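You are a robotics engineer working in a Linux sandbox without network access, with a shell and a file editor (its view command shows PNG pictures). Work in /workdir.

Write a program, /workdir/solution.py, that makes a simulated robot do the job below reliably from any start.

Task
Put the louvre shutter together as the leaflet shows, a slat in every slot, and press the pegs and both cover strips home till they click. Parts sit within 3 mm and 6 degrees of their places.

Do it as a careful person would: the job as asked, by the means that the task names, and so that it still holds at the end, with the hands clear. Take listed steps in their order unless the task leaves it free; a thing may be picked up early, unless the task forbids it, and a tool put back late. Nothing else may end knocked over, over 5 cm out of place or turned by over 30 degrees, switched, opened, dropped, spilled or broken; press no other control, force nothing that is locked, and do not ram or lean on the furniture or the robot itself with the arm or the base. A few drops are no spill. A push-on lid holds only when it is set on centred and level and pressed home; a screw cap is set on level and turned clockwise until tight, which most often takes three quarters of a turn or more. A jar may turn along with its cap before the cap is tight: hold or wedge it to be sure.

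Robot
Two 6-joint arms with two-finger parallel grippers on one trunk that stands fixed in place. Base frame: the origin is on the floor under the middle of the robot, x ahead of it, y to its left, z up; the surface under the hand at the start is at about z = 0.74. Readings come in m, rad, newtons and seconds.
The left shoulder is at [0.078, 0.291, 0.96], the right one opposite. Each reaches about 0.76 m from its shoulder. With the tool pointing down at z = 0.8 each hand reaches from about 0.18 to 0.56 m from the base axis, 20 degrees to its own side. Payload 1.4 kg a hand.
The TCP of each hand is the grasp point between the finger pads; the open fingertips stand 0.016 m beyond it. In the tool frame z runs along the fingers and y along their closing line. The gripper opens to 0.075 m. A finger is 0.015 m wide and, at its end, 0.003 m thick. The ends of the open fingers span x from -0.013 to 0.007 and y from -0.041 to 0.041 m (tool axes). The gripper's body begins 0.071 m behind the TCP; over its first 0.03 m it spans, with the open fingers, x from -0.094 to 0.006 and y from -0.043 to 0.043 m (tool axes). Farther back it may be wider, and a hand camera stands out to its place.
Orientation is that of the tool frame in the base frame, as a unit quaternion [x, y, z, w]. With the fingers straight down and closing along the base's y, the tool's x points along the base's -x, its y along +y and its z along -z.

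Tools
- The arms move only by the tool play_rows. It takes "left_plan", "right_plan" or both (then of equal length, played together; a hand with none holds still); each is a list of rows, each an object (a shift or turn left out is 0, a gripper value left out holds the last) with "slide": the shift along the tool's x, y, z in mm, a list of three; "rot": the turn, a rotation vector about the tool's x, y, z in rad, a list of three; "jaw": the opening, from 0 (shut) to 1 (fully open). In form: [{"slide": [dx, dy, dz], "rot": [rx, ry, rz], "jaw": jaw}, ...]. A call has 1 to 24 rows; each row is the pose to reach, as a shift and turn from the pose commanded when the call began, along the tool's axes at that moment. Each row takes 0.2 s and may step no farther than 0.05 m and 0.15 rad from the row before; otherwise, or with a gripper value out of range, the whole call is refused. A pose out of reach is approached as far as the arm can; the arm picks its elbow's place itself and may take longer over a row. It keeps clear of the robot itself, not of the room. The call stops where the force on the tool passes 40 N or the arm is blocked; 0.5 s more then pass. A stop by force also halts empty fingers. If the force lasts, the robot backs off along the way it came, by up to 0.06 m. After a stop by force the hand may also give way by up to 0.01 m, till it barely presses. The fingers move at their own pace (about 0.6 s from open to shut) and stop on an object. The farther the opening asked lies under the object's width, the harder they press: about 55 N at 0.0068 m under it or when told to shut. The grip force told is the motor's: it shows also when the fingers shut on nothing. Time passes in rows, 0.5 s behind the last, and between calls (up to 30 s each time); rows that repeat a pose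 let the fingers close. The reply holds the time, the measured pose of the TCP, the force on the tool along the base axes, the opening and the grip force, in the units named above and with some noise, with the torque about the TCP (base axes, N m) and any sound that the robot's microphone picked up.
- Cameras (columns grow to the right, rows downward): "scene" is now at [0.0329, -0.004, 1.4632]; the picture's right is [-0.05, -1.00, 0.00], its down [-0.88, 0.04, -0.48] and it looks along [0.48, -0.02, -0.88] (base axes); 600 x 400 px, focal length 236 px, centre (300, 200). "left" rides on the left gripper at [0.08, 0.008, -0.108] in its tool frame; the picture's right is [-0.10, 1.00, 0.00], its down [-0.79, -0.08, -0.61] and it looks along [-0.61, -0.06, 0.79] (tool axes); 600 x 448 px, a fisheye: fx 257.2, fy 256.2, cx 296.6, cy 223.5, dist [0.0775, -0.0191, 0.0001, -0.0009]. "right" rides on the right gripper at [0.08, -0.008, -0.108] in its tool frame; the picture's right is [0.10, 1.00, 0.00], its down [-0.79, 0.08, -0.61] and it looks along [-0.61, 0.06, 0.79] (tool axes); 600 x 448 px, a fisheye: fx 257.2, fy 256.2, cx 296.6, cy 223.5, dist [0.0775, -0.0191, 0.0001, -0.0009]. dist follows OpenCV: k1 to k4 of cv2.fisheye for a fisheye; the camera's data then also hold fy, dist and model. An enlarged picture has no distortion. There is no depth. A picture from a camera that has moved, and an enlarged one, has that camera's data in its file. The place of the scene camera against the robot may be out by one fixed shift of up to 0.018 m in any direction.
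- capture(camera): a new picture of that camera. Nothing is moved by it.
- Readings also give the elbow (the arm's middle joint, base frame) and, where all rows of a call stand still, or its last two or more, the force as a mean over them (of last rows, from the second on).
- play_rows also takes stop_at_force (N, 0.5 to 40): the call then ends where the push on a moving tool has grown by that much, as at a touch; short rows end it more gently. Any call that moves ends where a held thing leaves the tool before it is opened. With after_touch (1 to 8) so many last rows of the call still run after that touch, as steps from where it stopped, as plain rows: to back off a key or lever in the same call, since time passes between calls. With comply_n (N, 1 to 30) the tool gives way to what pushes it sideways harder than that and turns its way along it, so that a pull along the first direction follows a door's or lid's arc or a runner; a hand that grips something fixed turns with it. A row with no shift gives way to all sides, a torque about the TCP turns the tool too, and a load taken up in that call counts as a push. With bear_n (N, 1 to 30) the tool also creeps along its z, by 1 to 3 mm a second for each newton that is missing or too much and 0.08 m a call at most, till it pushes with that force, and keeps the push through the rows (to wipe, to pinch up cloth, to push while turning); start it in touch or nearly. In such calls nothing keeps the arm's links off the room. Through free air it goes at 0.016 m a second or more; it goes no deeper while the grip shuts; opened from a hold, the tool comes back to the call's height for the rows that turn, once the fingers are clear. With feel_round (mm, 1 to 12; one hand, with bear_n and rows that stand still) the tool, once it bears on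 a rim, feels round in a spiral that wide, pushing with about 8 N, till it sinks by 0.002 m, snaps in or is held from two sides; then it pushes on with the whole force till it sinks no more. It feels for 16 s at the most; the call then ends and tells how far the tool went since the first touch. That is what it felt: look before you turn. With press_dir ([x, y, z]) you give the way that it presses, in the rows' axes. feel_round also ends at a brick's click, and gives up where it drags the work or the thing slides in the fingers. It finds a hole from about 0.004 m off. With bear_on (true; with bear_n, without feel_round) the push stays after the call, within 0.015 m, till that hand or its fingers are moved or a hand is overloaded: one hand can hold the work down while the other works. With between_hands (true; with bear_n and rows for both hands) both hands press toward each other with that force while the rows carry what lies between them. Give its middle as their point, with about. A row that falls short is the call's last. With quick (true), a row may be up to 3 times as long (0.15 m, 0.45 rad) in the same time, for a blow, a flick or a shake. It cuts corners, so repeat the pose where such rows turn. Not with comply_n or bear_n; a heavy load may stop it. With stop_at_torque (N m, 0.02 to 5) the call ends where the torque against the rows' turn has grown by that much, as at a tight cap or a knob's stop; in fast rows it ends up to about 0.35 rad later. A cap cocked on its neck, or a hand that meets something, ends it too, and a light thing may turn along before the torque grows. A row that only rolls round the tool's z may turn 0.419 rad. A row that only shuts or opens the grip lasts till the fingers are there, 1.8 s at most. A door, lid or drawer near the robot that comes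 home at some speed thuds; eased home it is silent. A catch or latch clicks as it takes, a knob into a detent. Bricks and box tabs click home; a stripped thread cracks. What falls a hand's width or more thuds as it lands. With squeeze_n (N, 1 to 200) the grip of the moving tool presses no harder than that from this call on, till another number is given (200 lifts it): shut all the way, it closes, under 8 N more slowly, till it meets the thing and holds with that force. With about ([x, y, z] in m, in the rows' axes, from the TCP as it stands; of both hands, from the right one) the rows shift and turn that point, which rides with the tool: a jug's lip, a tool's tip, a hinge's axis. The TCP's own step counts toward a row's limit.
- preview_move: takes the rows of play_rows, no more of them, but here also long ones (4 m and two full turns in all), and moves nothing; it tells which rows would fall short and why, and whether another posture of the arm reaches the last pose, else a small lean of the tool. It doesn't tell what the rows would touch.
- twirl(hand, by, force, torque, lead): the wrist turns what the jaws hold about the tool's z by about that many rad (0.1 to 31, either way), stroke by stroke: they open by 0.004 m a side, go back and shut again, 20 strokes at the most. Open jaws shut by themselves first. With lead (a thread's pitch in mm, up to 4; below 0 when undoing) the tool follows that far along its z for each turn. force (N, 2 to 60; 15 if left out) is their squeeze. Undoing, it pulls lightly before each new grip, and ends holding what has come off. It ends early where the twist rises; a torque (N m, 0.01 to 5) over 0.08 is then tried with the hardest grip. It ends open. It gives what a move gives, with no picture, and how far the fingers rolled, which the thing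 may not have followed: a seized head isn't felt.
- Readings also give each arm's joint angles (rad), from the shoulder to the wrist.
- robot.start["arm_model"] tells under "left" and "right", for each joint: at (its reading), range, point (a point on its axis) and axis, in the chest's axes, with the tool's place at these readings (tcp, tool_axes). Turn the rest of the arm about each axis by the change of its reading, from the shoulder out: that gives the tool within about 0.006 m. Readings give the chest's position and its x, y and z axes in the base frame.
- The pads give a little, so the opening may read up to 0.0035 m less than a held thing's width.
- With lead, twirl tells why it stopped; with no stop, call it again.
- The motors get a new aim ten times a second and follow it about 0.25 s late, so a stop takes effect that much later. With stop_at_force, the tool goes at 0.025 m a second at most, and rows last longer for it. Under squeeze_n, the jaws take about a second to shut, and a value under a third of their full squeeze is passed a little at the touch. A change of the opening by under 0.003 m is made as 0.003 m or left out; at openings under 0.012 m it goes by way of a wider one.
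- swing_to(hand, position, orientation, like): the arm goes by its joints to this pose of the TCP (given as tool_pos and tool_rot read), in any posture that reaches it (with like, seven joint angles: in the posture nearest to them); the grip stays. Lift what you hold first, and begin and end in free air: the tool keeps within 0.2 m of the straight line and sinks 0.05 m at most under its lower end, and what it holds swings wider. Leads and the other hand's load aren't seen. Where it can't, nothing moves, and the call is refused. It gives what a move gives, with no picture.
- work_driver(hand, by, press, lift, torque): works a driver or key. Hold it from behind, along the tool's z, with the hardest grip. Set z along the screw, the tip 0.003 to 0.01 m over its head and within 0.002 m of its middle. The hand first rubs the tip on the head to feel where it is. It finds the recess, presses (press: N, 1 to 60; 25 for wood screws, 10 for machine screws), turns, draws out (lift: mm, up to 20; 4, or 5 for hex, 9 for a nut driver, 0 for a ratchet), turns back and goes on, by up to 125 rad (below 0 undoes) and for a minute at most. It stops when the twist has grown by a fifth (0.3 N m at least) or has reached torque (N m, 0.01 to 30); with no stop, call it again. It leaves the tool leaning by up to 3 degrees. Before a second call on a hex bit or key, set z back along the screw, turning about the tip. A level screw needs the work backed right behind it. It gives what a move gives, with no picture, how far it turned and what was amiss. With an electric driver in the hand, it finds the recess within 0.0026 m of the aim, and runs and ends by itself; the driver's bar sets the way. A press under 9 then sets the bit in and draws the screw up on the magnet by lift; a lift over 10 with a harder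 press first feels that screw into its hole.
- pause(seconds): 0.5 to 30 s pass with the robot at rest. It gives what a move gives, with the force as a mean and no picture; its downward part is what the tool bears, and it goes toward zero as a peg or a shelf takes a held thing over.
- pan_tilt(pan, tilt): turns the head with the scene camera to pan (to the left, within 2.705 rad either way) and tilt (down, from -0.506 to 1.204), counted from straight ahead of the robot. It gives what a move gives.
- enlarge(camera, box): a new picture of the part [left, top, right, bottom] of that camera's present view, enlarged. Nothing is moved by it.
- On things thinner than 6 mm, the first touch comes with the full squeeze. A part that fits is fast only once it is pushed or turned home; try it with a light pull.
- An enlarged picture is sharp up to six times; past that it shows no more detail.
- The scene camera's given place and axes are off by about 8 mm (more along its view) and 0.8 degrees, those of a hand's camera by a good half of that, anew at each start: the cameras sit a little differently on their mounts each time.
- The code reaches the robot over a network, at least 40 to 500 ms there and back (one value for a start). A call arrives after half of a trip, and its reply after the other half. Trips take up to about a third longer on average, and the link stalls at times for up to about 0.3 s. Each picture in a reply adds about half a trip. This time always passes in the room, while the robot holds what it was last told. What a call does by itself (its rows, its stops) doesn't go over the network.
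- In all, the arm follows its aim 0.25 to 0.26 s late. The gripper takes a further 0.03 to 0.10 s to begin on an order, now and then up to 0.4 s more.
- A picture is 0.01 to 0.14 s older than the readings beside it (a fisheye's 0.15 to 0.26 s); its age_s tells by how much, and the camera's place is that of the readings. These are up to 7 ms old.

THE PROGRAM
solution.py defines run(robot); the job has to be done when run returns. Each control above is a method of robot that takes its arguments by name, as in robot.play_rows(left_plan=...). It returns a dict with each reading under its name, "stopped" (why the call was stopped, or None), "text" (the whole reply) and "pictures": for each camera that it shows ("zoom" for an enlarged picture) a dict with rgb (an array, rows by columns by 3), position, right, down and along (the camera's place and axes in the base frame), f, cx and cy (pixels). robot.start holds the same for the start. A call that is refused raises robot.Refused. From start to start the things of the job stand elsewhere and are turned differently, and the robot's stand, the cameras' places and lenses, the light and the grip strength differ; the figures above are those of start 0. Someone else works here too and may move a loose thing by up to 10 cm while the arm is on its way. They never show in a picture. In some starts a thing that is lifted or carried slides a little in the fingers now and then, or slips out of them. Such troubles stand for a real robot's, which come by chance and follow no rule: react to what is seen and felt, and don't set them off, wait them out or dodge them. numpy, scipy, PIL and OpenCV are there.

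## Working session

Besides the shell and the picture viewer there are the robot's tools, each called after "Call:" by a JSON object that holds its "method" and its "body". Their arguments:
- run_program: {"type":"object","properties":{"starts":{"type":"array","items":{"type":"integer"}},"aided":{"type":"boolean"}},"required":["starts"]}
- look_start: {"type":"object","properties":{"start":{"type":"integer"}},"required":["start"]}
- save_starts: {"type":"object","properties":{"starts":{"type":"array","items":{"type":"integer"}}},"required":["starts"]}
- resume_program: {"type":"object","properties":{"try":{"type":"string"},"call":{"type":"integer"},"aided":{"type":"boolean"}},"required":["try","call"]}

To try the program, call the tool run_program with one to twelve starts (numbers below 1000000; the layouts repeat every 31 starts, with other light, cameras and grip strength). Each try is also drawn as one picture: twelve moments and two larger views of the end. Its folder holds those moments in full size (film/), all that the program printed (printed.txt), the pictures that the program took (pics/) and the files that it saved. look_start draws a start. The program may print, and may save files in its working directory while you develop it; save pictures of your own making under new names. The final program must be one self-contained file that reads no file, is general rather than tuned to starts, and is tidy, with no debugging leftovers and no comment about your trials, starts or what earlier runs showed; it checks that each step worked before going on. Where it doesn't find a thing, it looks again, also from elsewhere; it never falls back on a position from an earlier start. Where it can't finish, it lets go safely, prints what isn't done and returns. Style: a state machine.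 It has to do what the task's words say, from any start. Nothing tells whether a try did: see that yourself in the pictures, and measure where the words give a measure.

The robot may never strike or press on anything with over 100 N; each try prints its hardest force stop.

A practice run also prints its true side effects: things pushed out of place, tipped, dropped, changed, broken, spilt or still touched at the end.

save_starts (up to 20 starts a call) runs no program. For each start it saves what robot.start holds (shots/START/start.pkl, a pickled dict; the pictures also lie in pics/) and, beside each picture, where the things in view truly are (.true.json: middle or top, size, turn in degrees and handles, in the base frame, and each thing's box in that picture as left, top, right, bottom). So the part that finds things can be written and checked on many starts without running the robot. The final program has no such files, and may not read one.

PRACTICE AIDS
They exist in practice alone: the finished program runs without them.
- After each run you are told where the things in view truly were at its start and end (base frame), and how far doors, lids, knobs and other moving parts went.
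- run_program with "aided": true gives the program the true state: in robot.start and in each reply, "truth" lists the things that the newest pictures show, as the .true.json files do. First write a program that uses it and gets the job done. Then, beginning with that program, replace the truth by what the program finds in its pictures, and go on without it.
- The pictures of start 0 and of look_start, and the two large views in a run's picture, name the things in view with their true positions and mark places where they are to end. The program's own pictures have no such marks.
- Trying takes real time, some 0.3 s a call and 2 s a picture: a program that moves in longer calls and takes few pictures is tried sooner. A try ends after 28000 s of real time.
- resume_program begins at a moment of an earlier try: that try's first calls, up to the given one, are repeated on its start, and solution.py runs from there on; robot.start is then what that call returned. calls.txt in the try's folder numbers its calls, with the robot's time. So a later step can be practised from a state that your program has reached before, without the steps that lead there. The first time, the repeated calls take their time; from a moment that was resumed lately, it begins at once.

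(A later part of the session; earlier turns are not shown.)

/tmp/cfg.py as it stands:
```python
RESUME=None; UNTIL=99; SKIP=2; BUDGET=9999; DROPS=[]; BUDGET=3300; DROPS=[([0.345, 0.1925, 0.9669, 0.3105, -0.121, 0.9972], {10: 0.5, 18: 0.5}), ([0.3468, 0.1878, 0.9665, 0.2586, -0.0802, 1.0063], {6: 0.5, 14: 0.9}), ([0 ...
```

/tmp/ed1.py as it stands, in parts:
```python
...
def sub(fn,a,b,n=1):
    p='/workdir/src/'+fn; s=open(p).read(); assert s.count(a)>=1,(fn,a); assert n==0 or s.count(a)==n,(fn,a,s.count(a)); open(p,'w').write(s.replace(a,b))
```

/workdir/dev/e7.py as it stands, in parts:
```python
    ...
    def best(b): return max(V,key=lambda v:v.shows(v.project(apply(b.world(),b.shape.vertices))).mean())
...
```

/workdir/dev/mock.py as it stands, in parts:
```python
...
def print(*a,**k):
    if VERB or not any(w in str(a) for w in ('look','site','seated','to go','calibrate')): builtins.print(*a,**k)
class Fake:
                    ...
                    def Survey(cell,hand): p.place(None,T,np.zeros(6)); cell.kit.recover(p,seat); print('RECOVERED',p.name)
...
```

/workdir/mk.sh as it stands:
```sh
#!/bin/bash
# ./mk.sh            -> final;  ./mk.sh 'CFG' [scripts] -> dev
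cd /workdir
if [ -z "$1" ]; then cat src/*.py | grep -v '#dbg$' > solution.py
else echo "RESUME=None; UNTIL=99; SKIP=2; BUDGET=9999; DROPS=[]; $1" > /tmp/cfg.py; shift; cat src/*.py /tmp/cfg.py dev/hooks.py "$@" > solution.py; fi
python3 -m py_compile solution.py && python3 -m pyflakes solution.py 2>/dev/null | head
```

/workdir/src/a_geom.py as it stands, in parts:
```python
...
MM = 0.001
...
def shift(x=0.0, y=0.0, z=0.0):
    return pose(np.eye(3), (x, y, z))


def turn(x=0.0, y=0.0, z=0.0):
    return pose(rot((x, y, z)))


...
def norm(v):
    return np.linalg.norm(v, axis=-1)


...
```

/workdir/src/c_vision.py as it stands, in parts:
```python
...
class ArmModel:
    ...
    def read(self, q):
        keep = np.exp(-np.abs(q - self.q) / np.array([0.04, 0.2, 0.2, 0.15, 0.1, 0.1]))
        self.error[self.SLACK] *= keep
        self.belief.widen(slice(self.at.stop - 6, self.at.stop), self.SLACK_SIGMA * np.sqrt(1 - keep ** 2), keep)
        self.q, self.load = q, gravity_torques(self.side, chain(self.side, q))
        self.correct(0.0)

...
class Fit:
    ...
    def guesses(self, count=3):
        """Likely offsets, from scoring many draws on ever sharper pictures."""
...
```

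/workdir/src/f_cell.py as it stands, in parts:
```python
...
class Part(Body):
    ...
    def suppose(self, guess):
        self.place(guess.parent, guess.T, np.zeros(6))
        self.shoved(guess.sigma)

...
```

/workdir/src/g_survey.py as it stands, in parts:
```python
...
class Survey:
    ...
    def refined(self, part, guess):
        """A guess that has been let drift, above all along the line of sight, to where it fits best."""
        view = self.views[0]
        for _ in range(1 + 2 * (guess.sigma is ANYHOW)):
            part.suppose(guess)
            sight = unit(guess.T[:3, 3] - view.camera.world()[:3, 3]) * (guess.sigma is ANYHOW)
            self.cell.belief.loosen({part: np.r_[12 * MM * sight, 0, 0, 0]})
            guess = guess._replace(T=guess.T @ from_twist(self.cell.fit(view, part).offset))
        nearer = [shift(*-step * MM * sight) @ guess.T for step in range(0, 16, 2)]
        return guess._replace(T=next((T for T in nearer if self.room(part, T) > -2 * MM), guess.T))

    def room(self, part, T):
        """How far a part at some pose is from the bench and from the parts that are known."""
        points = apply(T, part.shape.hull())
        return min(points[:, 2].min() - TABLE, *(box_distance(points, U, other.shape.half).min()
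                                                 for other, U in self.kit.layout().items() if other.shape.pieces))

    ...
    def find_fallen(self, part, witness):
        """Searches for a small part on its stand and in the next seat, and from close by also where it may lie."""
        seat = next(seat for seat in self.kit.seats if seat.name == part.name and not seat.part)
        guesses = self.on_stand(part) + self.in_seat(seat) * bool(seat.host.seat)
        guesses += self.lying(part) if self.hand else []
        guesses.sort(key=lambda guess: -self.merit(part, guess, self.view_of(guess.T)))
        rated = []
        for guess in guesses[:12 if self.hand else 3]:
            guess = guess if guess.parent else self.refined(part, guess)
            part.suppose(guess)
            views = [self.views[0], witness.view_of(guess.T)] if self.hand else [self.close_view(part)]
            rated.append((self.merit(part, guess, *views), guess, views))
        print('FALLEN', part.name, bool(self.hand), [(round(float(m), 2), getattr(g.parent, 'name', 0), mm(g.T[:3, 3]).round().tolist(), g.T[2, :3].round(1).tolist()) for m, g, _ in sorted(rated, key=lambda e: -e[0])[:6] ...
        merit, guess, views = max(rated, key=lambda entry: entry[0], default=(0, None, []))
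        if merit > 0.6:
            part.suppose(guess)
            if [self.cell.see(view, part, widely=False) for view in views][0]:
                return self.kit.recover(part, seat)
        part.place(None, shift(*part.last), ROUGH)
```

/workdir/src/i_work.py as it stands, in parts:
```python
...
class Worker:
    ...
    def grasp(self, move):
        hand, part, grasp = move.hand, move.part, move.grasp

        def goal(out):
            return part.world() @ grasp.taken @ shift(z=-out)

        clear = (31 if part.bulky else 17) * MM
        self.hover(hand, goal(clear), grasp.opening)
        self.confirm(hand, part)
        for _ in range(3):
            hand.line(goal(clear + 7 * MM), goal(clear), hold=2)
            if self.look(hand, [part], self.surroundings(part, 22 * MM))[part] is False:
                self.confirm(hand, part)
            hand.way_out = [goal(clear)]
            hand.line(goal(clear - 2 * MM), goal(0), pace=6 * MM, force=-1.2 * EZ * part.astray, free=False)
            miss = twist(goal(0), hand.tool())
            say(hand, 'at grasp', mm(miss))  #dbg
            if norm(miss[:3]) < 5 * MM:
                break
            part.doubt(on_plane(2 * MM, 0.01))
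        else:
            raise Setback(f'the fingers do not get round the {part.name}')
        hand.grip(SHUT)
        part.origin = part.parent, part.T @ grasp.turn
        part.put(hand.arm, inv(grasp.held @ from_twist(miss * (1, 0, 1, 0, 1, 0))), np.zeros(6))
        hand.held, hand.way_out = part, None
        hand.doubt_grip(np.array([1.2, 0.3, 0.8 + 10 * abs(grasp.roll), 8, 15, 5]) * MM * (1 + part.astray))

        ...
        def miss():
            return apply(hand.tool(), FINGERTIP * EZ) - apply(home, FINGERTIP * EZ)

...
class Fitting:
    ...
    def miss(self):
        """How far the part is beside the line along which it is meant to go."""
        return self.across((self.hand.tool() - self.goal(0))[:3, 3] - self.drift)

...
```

```bash
cd /workdir && cat > /tmp/e.py <<'EOF'
exec(open('/tmp/ed1.py').read())
sub('g_survey.py','''        """A guess that has been let drift, above all along the line of sight, to where it fits best."""
''','''        """A guess let drift to where it fits best, and one nearer the camera if it then cuts into something."""
''',1)
sub('g_survey.py','''        return guess._replace(T=next((T for T in nearer if self.room(part, T) > -2 * MM), guess.T))
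''','''        free = next((T for T in nearer if self.room(part, T) > -2 * MM), nearer[0])
        return [guess] + [guess._replace(T=free)] * (free is not nearer[0])
''',1)
sub('g_survey.py','''        rated = []
        for guess in guesses[:12 if self.hand else 3]:
            guess = guess if guess.parent else self.refined(part, guess)
            part.suppose(guess)
''','''        guesses, rated = guesses[:12 if self.hand else 3], []
        for guess in sum(([guess] if guess.parent else self.refined(part, guess) for guess in guesses), []):
            part.suppose(guess)
''',1)
sub('g_survey.py','''            part.suppose(guess)
            if [self.cell.see''','''            part.suppose(guess._replace(sigma=guess.sigma / len(views)))
            if [self.cell.see''',1)
sub('i_work.py',"if norm(miss[:3]) < 5 * MM:","if norm(miss[:3]) < (8 if part.astray else 5) * MM:",1)
EOF
python3 /tmp/e.py
(python3 dev/ff.py /tmp/a1.png 036_start1_345 036_start1_598 036_start5_632 > /tmp/o1.txt 2>&1 & python3 dev/ff.py /tmp/a2.png 036_start11_276 036_start11_306 036_start1_610 > /tmp/o2.txt 2>&1; wait); cut -c1-260 /tmp/o1.txt /tmp/o2.txt; sed -n 1,200p dev/mock.py
```

```text
036_start1_345 FALLEN slat True [(0.64, 0, [407.0, 44.0, 785.0], [0.1, -0.7, 0.7]), (0.6, 0, [408.0, 44.0, 786.0], [0.1, -0.7, 0.7]), (0.54, 0, [399.0, 45.0, 766.0], [0.2, 0.9, -0.3]), (0.52, 0, [407.0, 43.0, 792.0], [0.2, -0.6, 0.7]), (0.49, 0, [414.0, 54.0, 
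   -> True [403.5  45.5 768.9] [ 0.21 -0.74  0.64] 26 s
   move ('insert', 'right', np.float64(2.0), array([  0.5, -14.8,   0. ]))
036_start1_598 FALLEN slat True [(0.72, 0, [413.0, 46.0, 776.0], [0.2, -0.8, 0.6]), (0.71, 0, [413.0, 46.0, 774.0], [0.2, -0.8, 0.6]), (0.59, 0, [373.0, -24.0, 787.0], [-0.0, -0.1, 1.0]), (0.47, 'stile', [395.0, 45.0, 763.0], [-0.0, 0.6, 0.8]), (0.44, 0, [376.
   -> True [410.9  46.4 770.6] [ 0.27 -0.76  0.6 ] 23 s
   move ('insert', 'right', np.float64(3.0), array([ 25.5, -14.8,   0. ]))
036_start5_632 FALLEN slat True [(0.83, 0, [513.0, 227.0, 764.0], [-0.1, 1.0, 0.1]), (0.83, 0, [513.0, 227.0, 764.0], [-0.1, 1.0, 0.1]), (0.79, 0, [513.0, 227.0, 765.0], [-0.1, -1.0, 0.1]), (0.69, 0, [513.0, 227.0, 769.0], [-0.1, -1.0, 0.2]), (0.68, 0, [512.0,
   -> True [513.1 227.1 765.8] [-0.12  0.99  0.08] 21 s
   move ('insert', 'left', np.float64(3.8), array([-29.6,  16.4,  -0. ]))
036_start11_276 FALLEN peg True [(0.89, 0, [480.0, -200.0, 792.0], [-0.1, 0.0, 1.0]), (0.69, 0, [480.0, -202.0, 786.0], [-0.1, 0.0, 1.0]), (0.43, 0, [479.0, -196.0, 767.0], [0.7, -0.2, 0.7]), (0.29, 'stile', [526.0, -192.0, 772.0], [0.0, 0.0, 1.0]), (0.27, 'st
   -> True [ 479.5 -202.8  783.7] [-0.01  0.    1.  ] 16 s
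   move ('insert', 'right', np.float64(1.2), array([-0.5,  0.2, 28.5]))
036_start11_306 FALLEN peg True [(0.9, 0, [480.0, -204.0, 791.0], [-0.0, 0.0, 1.0]), (0.43, 0, [480.0, -206.0, 783.0], [-0.0, 0.0, 1.0]), (0.41, 0, [480.0, -200.0, 766.0], [0.7, -0.2, 0.7]), (0.4, 'stile', [526.0, -197.0, 764.0], [0.0, 0.0, 1.0]), (0.35, 'stil
   -> True [ 479.6 -203.5  791.6] [-0.02  0.    1.  ] 19 s
   move ('insert', 'right', np.float64(1.1), array([ 0.5,  0. , 28.5]))
036_start1_610 FALLEN slat True [(0.55, 0, [417.0, 47.0, 780.0], [0.1, -0.8, 0.6]), (0.51, 'stile', [395.0, 45.0, 763.0], [-0.0, 0.6, 0.8]), (0.48, 0, [409.0, 46.0, 777.0], [0.2, 0.9, 0.4]), (0.47, 0, [420.0, 50.0, 767.0], [0.1, -0.8, 0.6]), (0.43, 0, [370.0, 
   -> False [429.  32. 860.] [0. 0. 1.] 21 s
exec(open('/workdir/dev/lib.py').read())
VERB='-v' in sys.argv
def say(h,*tag):
    if VERB: print(NCALL[0],h.name[0],*tag)
def mm(v): return np.round(np.asarray(v)*1e3,1)
import builtins
def print(*a,**k):
    if VERB or not any(w in str(a) for w in ('look','site','seated','to go','calibrate')): builtins.print(*a,**k)
class Fake:
    class Refused(Exception): pass
    def __init__(s,c): s.c=c; s.T={h.name:forward(h.side,h.aim) for h in c.hands}; s.w={h.name:h.width for h in c.hands}; s.t=0; s.near=1
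    def reply(s):
        r=dict(text='',stopped=None,time=s.t)
        for h in s.c.hands:
            q=inverse(h.side,s.T[h.name]); r[h.name+'_joint angles']=np.insert(q,2,0); r[h.name+'_tool_pos']=s.T[h.name][:3,3]; r[h.name+'_grip_width']=s.w[h.name]; r[h.name+'_force']=np.zeros(3)
        return r
    def play_rows(s,**a):
        NCALL[0]+=1
        for h in s.c.hands:
            rows=a.get(h.name+'_plan')
            if rows:
                assert len(rows)<=24; o=s.T[h.name]; s.t+=.2*len(rows)+.8
                for r in rows:
                    T=o@from_twist(np.r_[np.array(r['slide'])*MM,r['rot']]); d=twist(s.T[h.name],T); assert norm(d[:3])<.05 and norm(d[3:])<.15,d
                    s.T[h.name]=T; q=inverse(h.side,T)
                    if leeway(q)<0: print('LIMIT',h.name,q)
                    if 'jaw' in r:
                        s.w[h.name]=r['jaw']*OPENING
                        if r['jaw']==0 and GRASPING: s.w[h.name]=2*J.move.part.shape.half[np.abs(J.move.grasp.held[:3,1]).argmax()]
        return s.reply()
    def pause(s,**a): return s.reply()
    def pan_tilt(s,**a): return s.reply()
Cell.hand_view=lambda s,h,p=None:types.SimpleNamespace(camera=h.camera)
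Cell.see=lambda s,v,b,least=0:True
Cell.frame_view=lambda s:None
Cell.scene_view=lambda s,p=None:types.SimpleNamespace(camera=None)
Cell.fit=lambda s,v,b:types.SimpleNamespace(score=1.0,count=100)
GRASPING=[]
_grasp=Worker.grasp
def grasp(s,m):
    _grip=Hand.grip
    def grip(h,o):
        GRASPING.append(1); r=_grip(h,o); GRASPING.clear(); return r
    Hand.grip=grip
    try: _grasp(s,m)
    finally: Hand.grip=_grip
Worker.grasp=grasp
_tamp=Worker.tamp
def tamp(s,move,*a):
    r=_tamp(s,move,*a); move.seat.snaps+=move.seat.name!='slat'; return 0.0
Worker.tamp=tamp
Hand.FRICTION=np.zeros(6)
Hand.FLEX=Hand.BACKLASH=np.zeros(6)
_drive=Hand.drive
def drive(s,goals,force=0*EZ,**how):
    give=s.give(force); give*=s.MOST_YIELD/max(np.abs(give).max(),s.MOST_YIELD); q=goals[-1]+give
    if leeway(q)<0: print('PUSH LIMIT',s.name,force.round(1),q)
    return _drive(s,goals,-s.weight()*EZ,**how)
Hand.drive=drive
for s in [int(a) for a in sys.argv[1:] if a.isdigit()]:
    c0=pickle.load(open(f'/tmp/surv{s}.pkl','rb')); st=pickle.load(open(f'/workdir/shots/{s}/start.pkl','rb'))
    J=Job(types.SimpleNamespace(start=st)); c=J.cell
    for a,b in zip(J.kit.parts,c0.kit.parts): a.T,a.found=b.T,b.found
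    for h in c.hands: h.aim=h.motors=h.rest.copy(); h.arm.read(h.rest.copy()); h.calibrated=True
    c.robot=Fake(c); J.planner=Planner(c,c0.bench); J.worker=Worker(c,J.planner); print('== start',s)
    state=J.prepare; STRAYED=set()
    try:
        while state:
            if state==J.review and '-r' in sys.argv and not J.findings['askew']: J.kit.stiles[1].T=J.kit.stiles[1].T@shift(0.003)
            if state==J.square: J.kit.stiles[1].T=J.kit.stiles[1].T@shift(-0.003*0.9)
            if state==J.choose and '-s' in sys.argv:
                n=sum(x.done for x in J.kit.seats)
                if n in (5,7,10,16,17) and n not in STRAYED and not J.kit.seats[n].part:
                    STRAYED.add(n); seat=J.kit.seats[n]; p=[p for p in J.kit.suiting(seat) if not p.seat][-1]
                    T=J.kit.stiles[0].world()@shift(0.02,0,0.016+min(p.shape.half))@turn(z=n*1.1 if p.name=='peg' else .2)@LYING.get(p.name,np.eye(4))
                    J.kit.lose(p); J.lookouts=[T[:3,3]]; J.scene=types.SimpleNamespace(bench=lambda:c0.bench)
                    def Survey(cell,hand): p.place(None,T,np.zeros(6)); cell.kit.recover(p,seat); print('RECOVERED',p.name)
                    state=J.chart
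            state=state()
            if state==J.begin and J.move: m=J.move; print(f'seat {J.kit.seats.index(J.seat or J.kit.seats[0])} t={c.robot.t:.0f} n={NCALL[0]}',m.skill,m.hand.name,m.part.name,bool(m.seat),round(m.cost,1))
    except Setback as e: print('SETBACK',e)
```

```bash
cd /workdir && python3 - <<'EOF'
s=open('dev/mock.py').read()
s=s.replace("Cell.see=lambda s,v,b,least=0:True","Cell.see=lambda s,v,b,least=0,widely=True:True")
s=s.replace("def Survey(cell,hand):","def Survey(cell,hand,w):")
s=s.replace("            if state==J.choose and '-s' in sys.argv:","""            if state==J.choose and '-d' in sys.argv:
                n=sum(x.done for x in J.kit.seats)
                if n in (1,3,6) and -n not in STRAYED and not J.kit.seats[n].part: STRAYED.add(-n); J.kit.stiles[0].T=shift(0.02,0.012)@J.kit.stiles[0].T@turn(z=0.05); print('SHOVED')
            if state==J.choose and '-s' in sys.argv:""")
open('dev/mock.py','w').write(s)
EOF
ls /tmp/surv*.pkl; ls shots; (timeout 500 python3 dev/mock.py 12 -d > /tmp/o1.txt 2>&1 & timeout 500 python3 dev/mock.py 3 -s -r > /tmp/o2.txt 2>&1; wait); cut -c1-160 /tmp/o1.txt /tmp/o2.txt | grep -v inspect
```

```text
/tmp/surv0.pkl
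/tmp/surv1.pkl
/tmp/surv10.pkl
/tmp/surv11.pkl
/tmp/surv12.pkl
/tmp/surv13.pkl
/tmp/surv14.pkl
/tmp/surv15.pkl
/tmp/surv16.pkl
/tmp/surv17.pkl
/tmp/surv18.pkl
/tmp/surv19.pkl
/tmp/surv2.pkl
/tmp/surv3.pkl
/tmp/surv4.pkl
/tmp/surv5.pkl
/tmp/surv6.pkl
/tmp/surv7.pkl
/tmp/surv8.pkl
/tmp/surv9.pkl
0
1
10
11
12
13
14
15
16
17
18
19
2
3
4
5
6
7
8
9
== start 12
SITE [61]
seat 0 t=0 n=0 lay right rail False 3.5
seat 0 t=26 n=12 lay right rail False 3.6
seat 0 t=46 n=23 rake right stile False 3.4
seat 0 t=64 n=29 lay right stile True 2.9
SHOVED
seat 0 t=91 n=41 lay right stile True 1.5
seat 1 t=115 n=53 insert right rail True 4.9
brace inf [-54.5   5.   32. ]
seat 2 t=147 n=68 insert right rail True 2.1
brace 1.2 [55.2  4.5 32. ]
SHOVED
seat 3 t=190 n=90 drag right stile False 1.5
seat 3 t=212 n=99 lay right stile False 5.1
seat 3 t=237 n=110 insert left stile True 2.1
brace 0.7 [ 1.4  6.4 33. ]
seat 4 t=287 n=134 insert right peg True 1.0
seat 4 t=326 n=152 tamp left peg True 0.4
seat 5 t=351 n=164 insert left peg True 2.1
seat 5 t=382 n=180 tamp left peg True 0.7
SHOVED
seat 6 t=399 n=190 drag right stile False 1.5
seat 6 t=421 n=199 insert right peg True 0.9
seat 6 t=453 n=216 tamp right peg True 0.4
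seat 7 t=467 n=226 insert right peg True 1.8
seat 7 t=498 n=242 tamp right peg True 1.5
seat 8 t=512 n=252 draw left slat False 0.8
seat 8 t=534 n=262 insert left slat True 2.5
seat 9 t=567 n=277 draw left slat False 0.8
seat 9 t=584 n=285 insert left slat True 2.3
seat 10 t=618 n=300 insert left slat True 1.8
seat 11 t=649 n=314 insert left slat True 1.4
seat 12 t=678 n=328 insert left slat True 1.3
seat 13 t=708 n=342 insert left slat True 1.2
seat 14 t=740 n=356 insert left slat True 1.2
seat 15 t=773 n=371 insert left slat True 1.1
seat 16 t=805 n=385 insert left slat True 1.1
seat 16 t=833 n=398 tamp left slat True 0.3
seat 16 t=849 n=407 tamp left slat True 0.4
seat 17 t=865 n=415 insert left strip True 1.5
seat 17 t=889 n=426 tamp right strip True 0.4
seat 18 t=909 n=435 insert left strip True 1.9
seat 18 t=937 n=447 tamp right strip True 1.5
The shutter is together.
== start 3
SITE [35]
seat 0 t=0 n=0 lay left stile True 1.4
seat 1 t=23 n=11 insert left rail True 2.2
brace 0.8 [-0.2  4.5 32. ]
seat 2 t=70 n=34 insert right rail True 3.0
brace 0.8 [25.2  4.5 32. ]
seat 3 t=116 n=57 insert right stile True 2.3
brace 1.5 [ 4.2  6.8 33.6]
seat 4 t=164 n=80 insert right peg True 1.3
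seat 4 t=197 n=97 tamp left peg True 0.3
RECOVERED peg
seat 5 t=225 n=110 insert left peg True 2.4
seat 5 t=249 n=122 tamp left peg True 0.4
seat 6 t=269 n=133 insert right peg True 0.8
seat 6 t=307 n=151 tamp right peg True 0.3
RECOVERED peg
seat 7 t=329 n=163 lay right peg False 3.0
seat 7 t=358 n=176 insert right peg True 3.4
seat 7 t=385 n=189 tamp right peg True 0.4
seat 8 t=405 n=200 draw left slat False 0.8
seat 8 t=426 n=209 insert left slat True 1.8
seat 9 t=459 n=224 draw left slat False 0.8
seat 9 t=477 n=232 insert left slat True 1.8
RECOVERED slat
seat 10 t=513 n=248 insert right slat True 2.3
seat 10 t=547 n=262 tamp left slat True 0.3
seat 11 t=566 n=271 insert left slat True 1.4
seat 12 t=595 n=285 insert left slat True 1.2
seat 13 t=626 n=299 insert left slat True 1.1
seat 14 t=656 n=313 insert left slat True 1.1
seat 15 t=686 n=327 insert left slat True 1.1
RECOVERED slat
seat 16 t=720 n=342 insert right slat True 2.3
seat 16 t=753 n=356 tamp left slat True 0.3
RECOVERED strip
seat 17 t=781 n=368 square left peg True 0.8
seat 10 t=796 n=376 tamp left slat True 0.4
seat 16 t=810 n=384 tamp left slat True 0.3
seat 17 t=826 n=393 insert left strip True 1.1
seat 17 t=847 n=404 tamp left strip True 0.4
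seat 18 t=862 n=412 insert left strip True 1.4
seat 18 t=885 n=423 tamp left strip True 0.5
The shutter is together.
```

Call:
{"method": "save_starts", "body": {"starts": [20,21,22,23,24,25,26,27,28,29,30]}}

```text
shots/20: start.pkl, pics/000_scene.true.json, pics/000_right.true.json, pics/000_left.true.json
shots/21: start.pkl, pics/000_scene.true.json, pics/000_right.true.json, pics/000_left.true.json
shots/22: start.pkl, pics/000_scene.true.json, pics/000_right.true.json, pics/000_left.true.json
shots/23: start.pkl, pics/000_scene.true.json, pics/000_right.true.json, pics/000_left.true.json
shots/24: start.pkl, pics/000_scene.true.json, pics/000_right.true.json, pics/000_left.true.json
shots/25: start.pkl, pics/000_scene.true.json, pics/000_right.true.json, pics/000_left.true.json
shots/26: start.pkl, pics/000_scene.true.json, pics/000_right.true.json, pics/000_left.true.json
shots/27: start.pkl, pics/000_scene.true.json, pics/000_right.true.json, pics/000_left.true.json
shots/28: start.pkl, pics/000_scene.true.json, pics/000_right.true.json, pics/000_left.true.json
shots/29: start.pkl, pics/000_scene.true.json, pics/000_right.true.json, pics/000_left.true.json
shots/30: start.pkl, pics/000_scene.true.json, pics/000_right.true.json, pics/000_left.true.json
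```

```bash
cd /workdir && cat dev/drops.py; cat dev/sum.py
```

```text
import pickle,sys,numpy as np
plans=eval(sys.argv[1]); o=[]
for s,p in plans.items():
    st=pickle.load(open(f'/workdir/shots/{s}/start.pkl','rb')); o.append((np.r_[st['left_tool_pos'],st['right_tool_pos']].round(4).tolist(),p))
print('DROPS='+repr(o))
import sys,re,glob
for d in sorted(glob.glob(f'/workdir/runs/{sys.argv[1]}_*'),key=lambda s:int(s.split('start')[1])):
    print('##',d.split('/')[-1]); cur=None; out=[]
    for l in open(d+'/out.txt'):
        m=re.match(r'=== (\d+) t=([\d.]+) wall=\S+ seat (\d+) (\w)\w+ (\w+) (\S+)',l)
        if m: out.append(f'{m[1]}:s{m[3]}{m[4]}'+('' if m[6] in('insert','lay') else f'({m[6]})'))
        elif ' ready ' in l: out[-1]+='.'
        elif 'SOUND' in l: out[-1]+='*' if 'snap' in l else '~'
        elif 'REVIEW' in l: out.append('R'+l.split('racking')[1].split()[0])
        elif 'MARGIN' in l: out.append('M'+l.split()[1])
        elif l.startswith('Setback'): out.append('!['+l[9:].strip().replace('the ','')+']')
        elif l.startswith(('DROP','SKIPPED','Traceback','END','RESCUE')) or 'SHORT' in l: out.append('<'+l.strip()[:70]+'>')
        elif 'STOP' in l: out.append('<STOP '+l.split('hand):')[-1][:28]+'>')
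    print(' '.join(out))
```

```bash
cd /workdir && cp -r src src_037 && D=$(python3 dev/drops.py "{21:{18:0.5},25:{18:0.15},28:{18:0.85},23:{16:0.6},27:{16:0.4},19:{7:0.3}}"); ./mk.sh "BUDGET=4500; $D"
```

```text
(no output)
```

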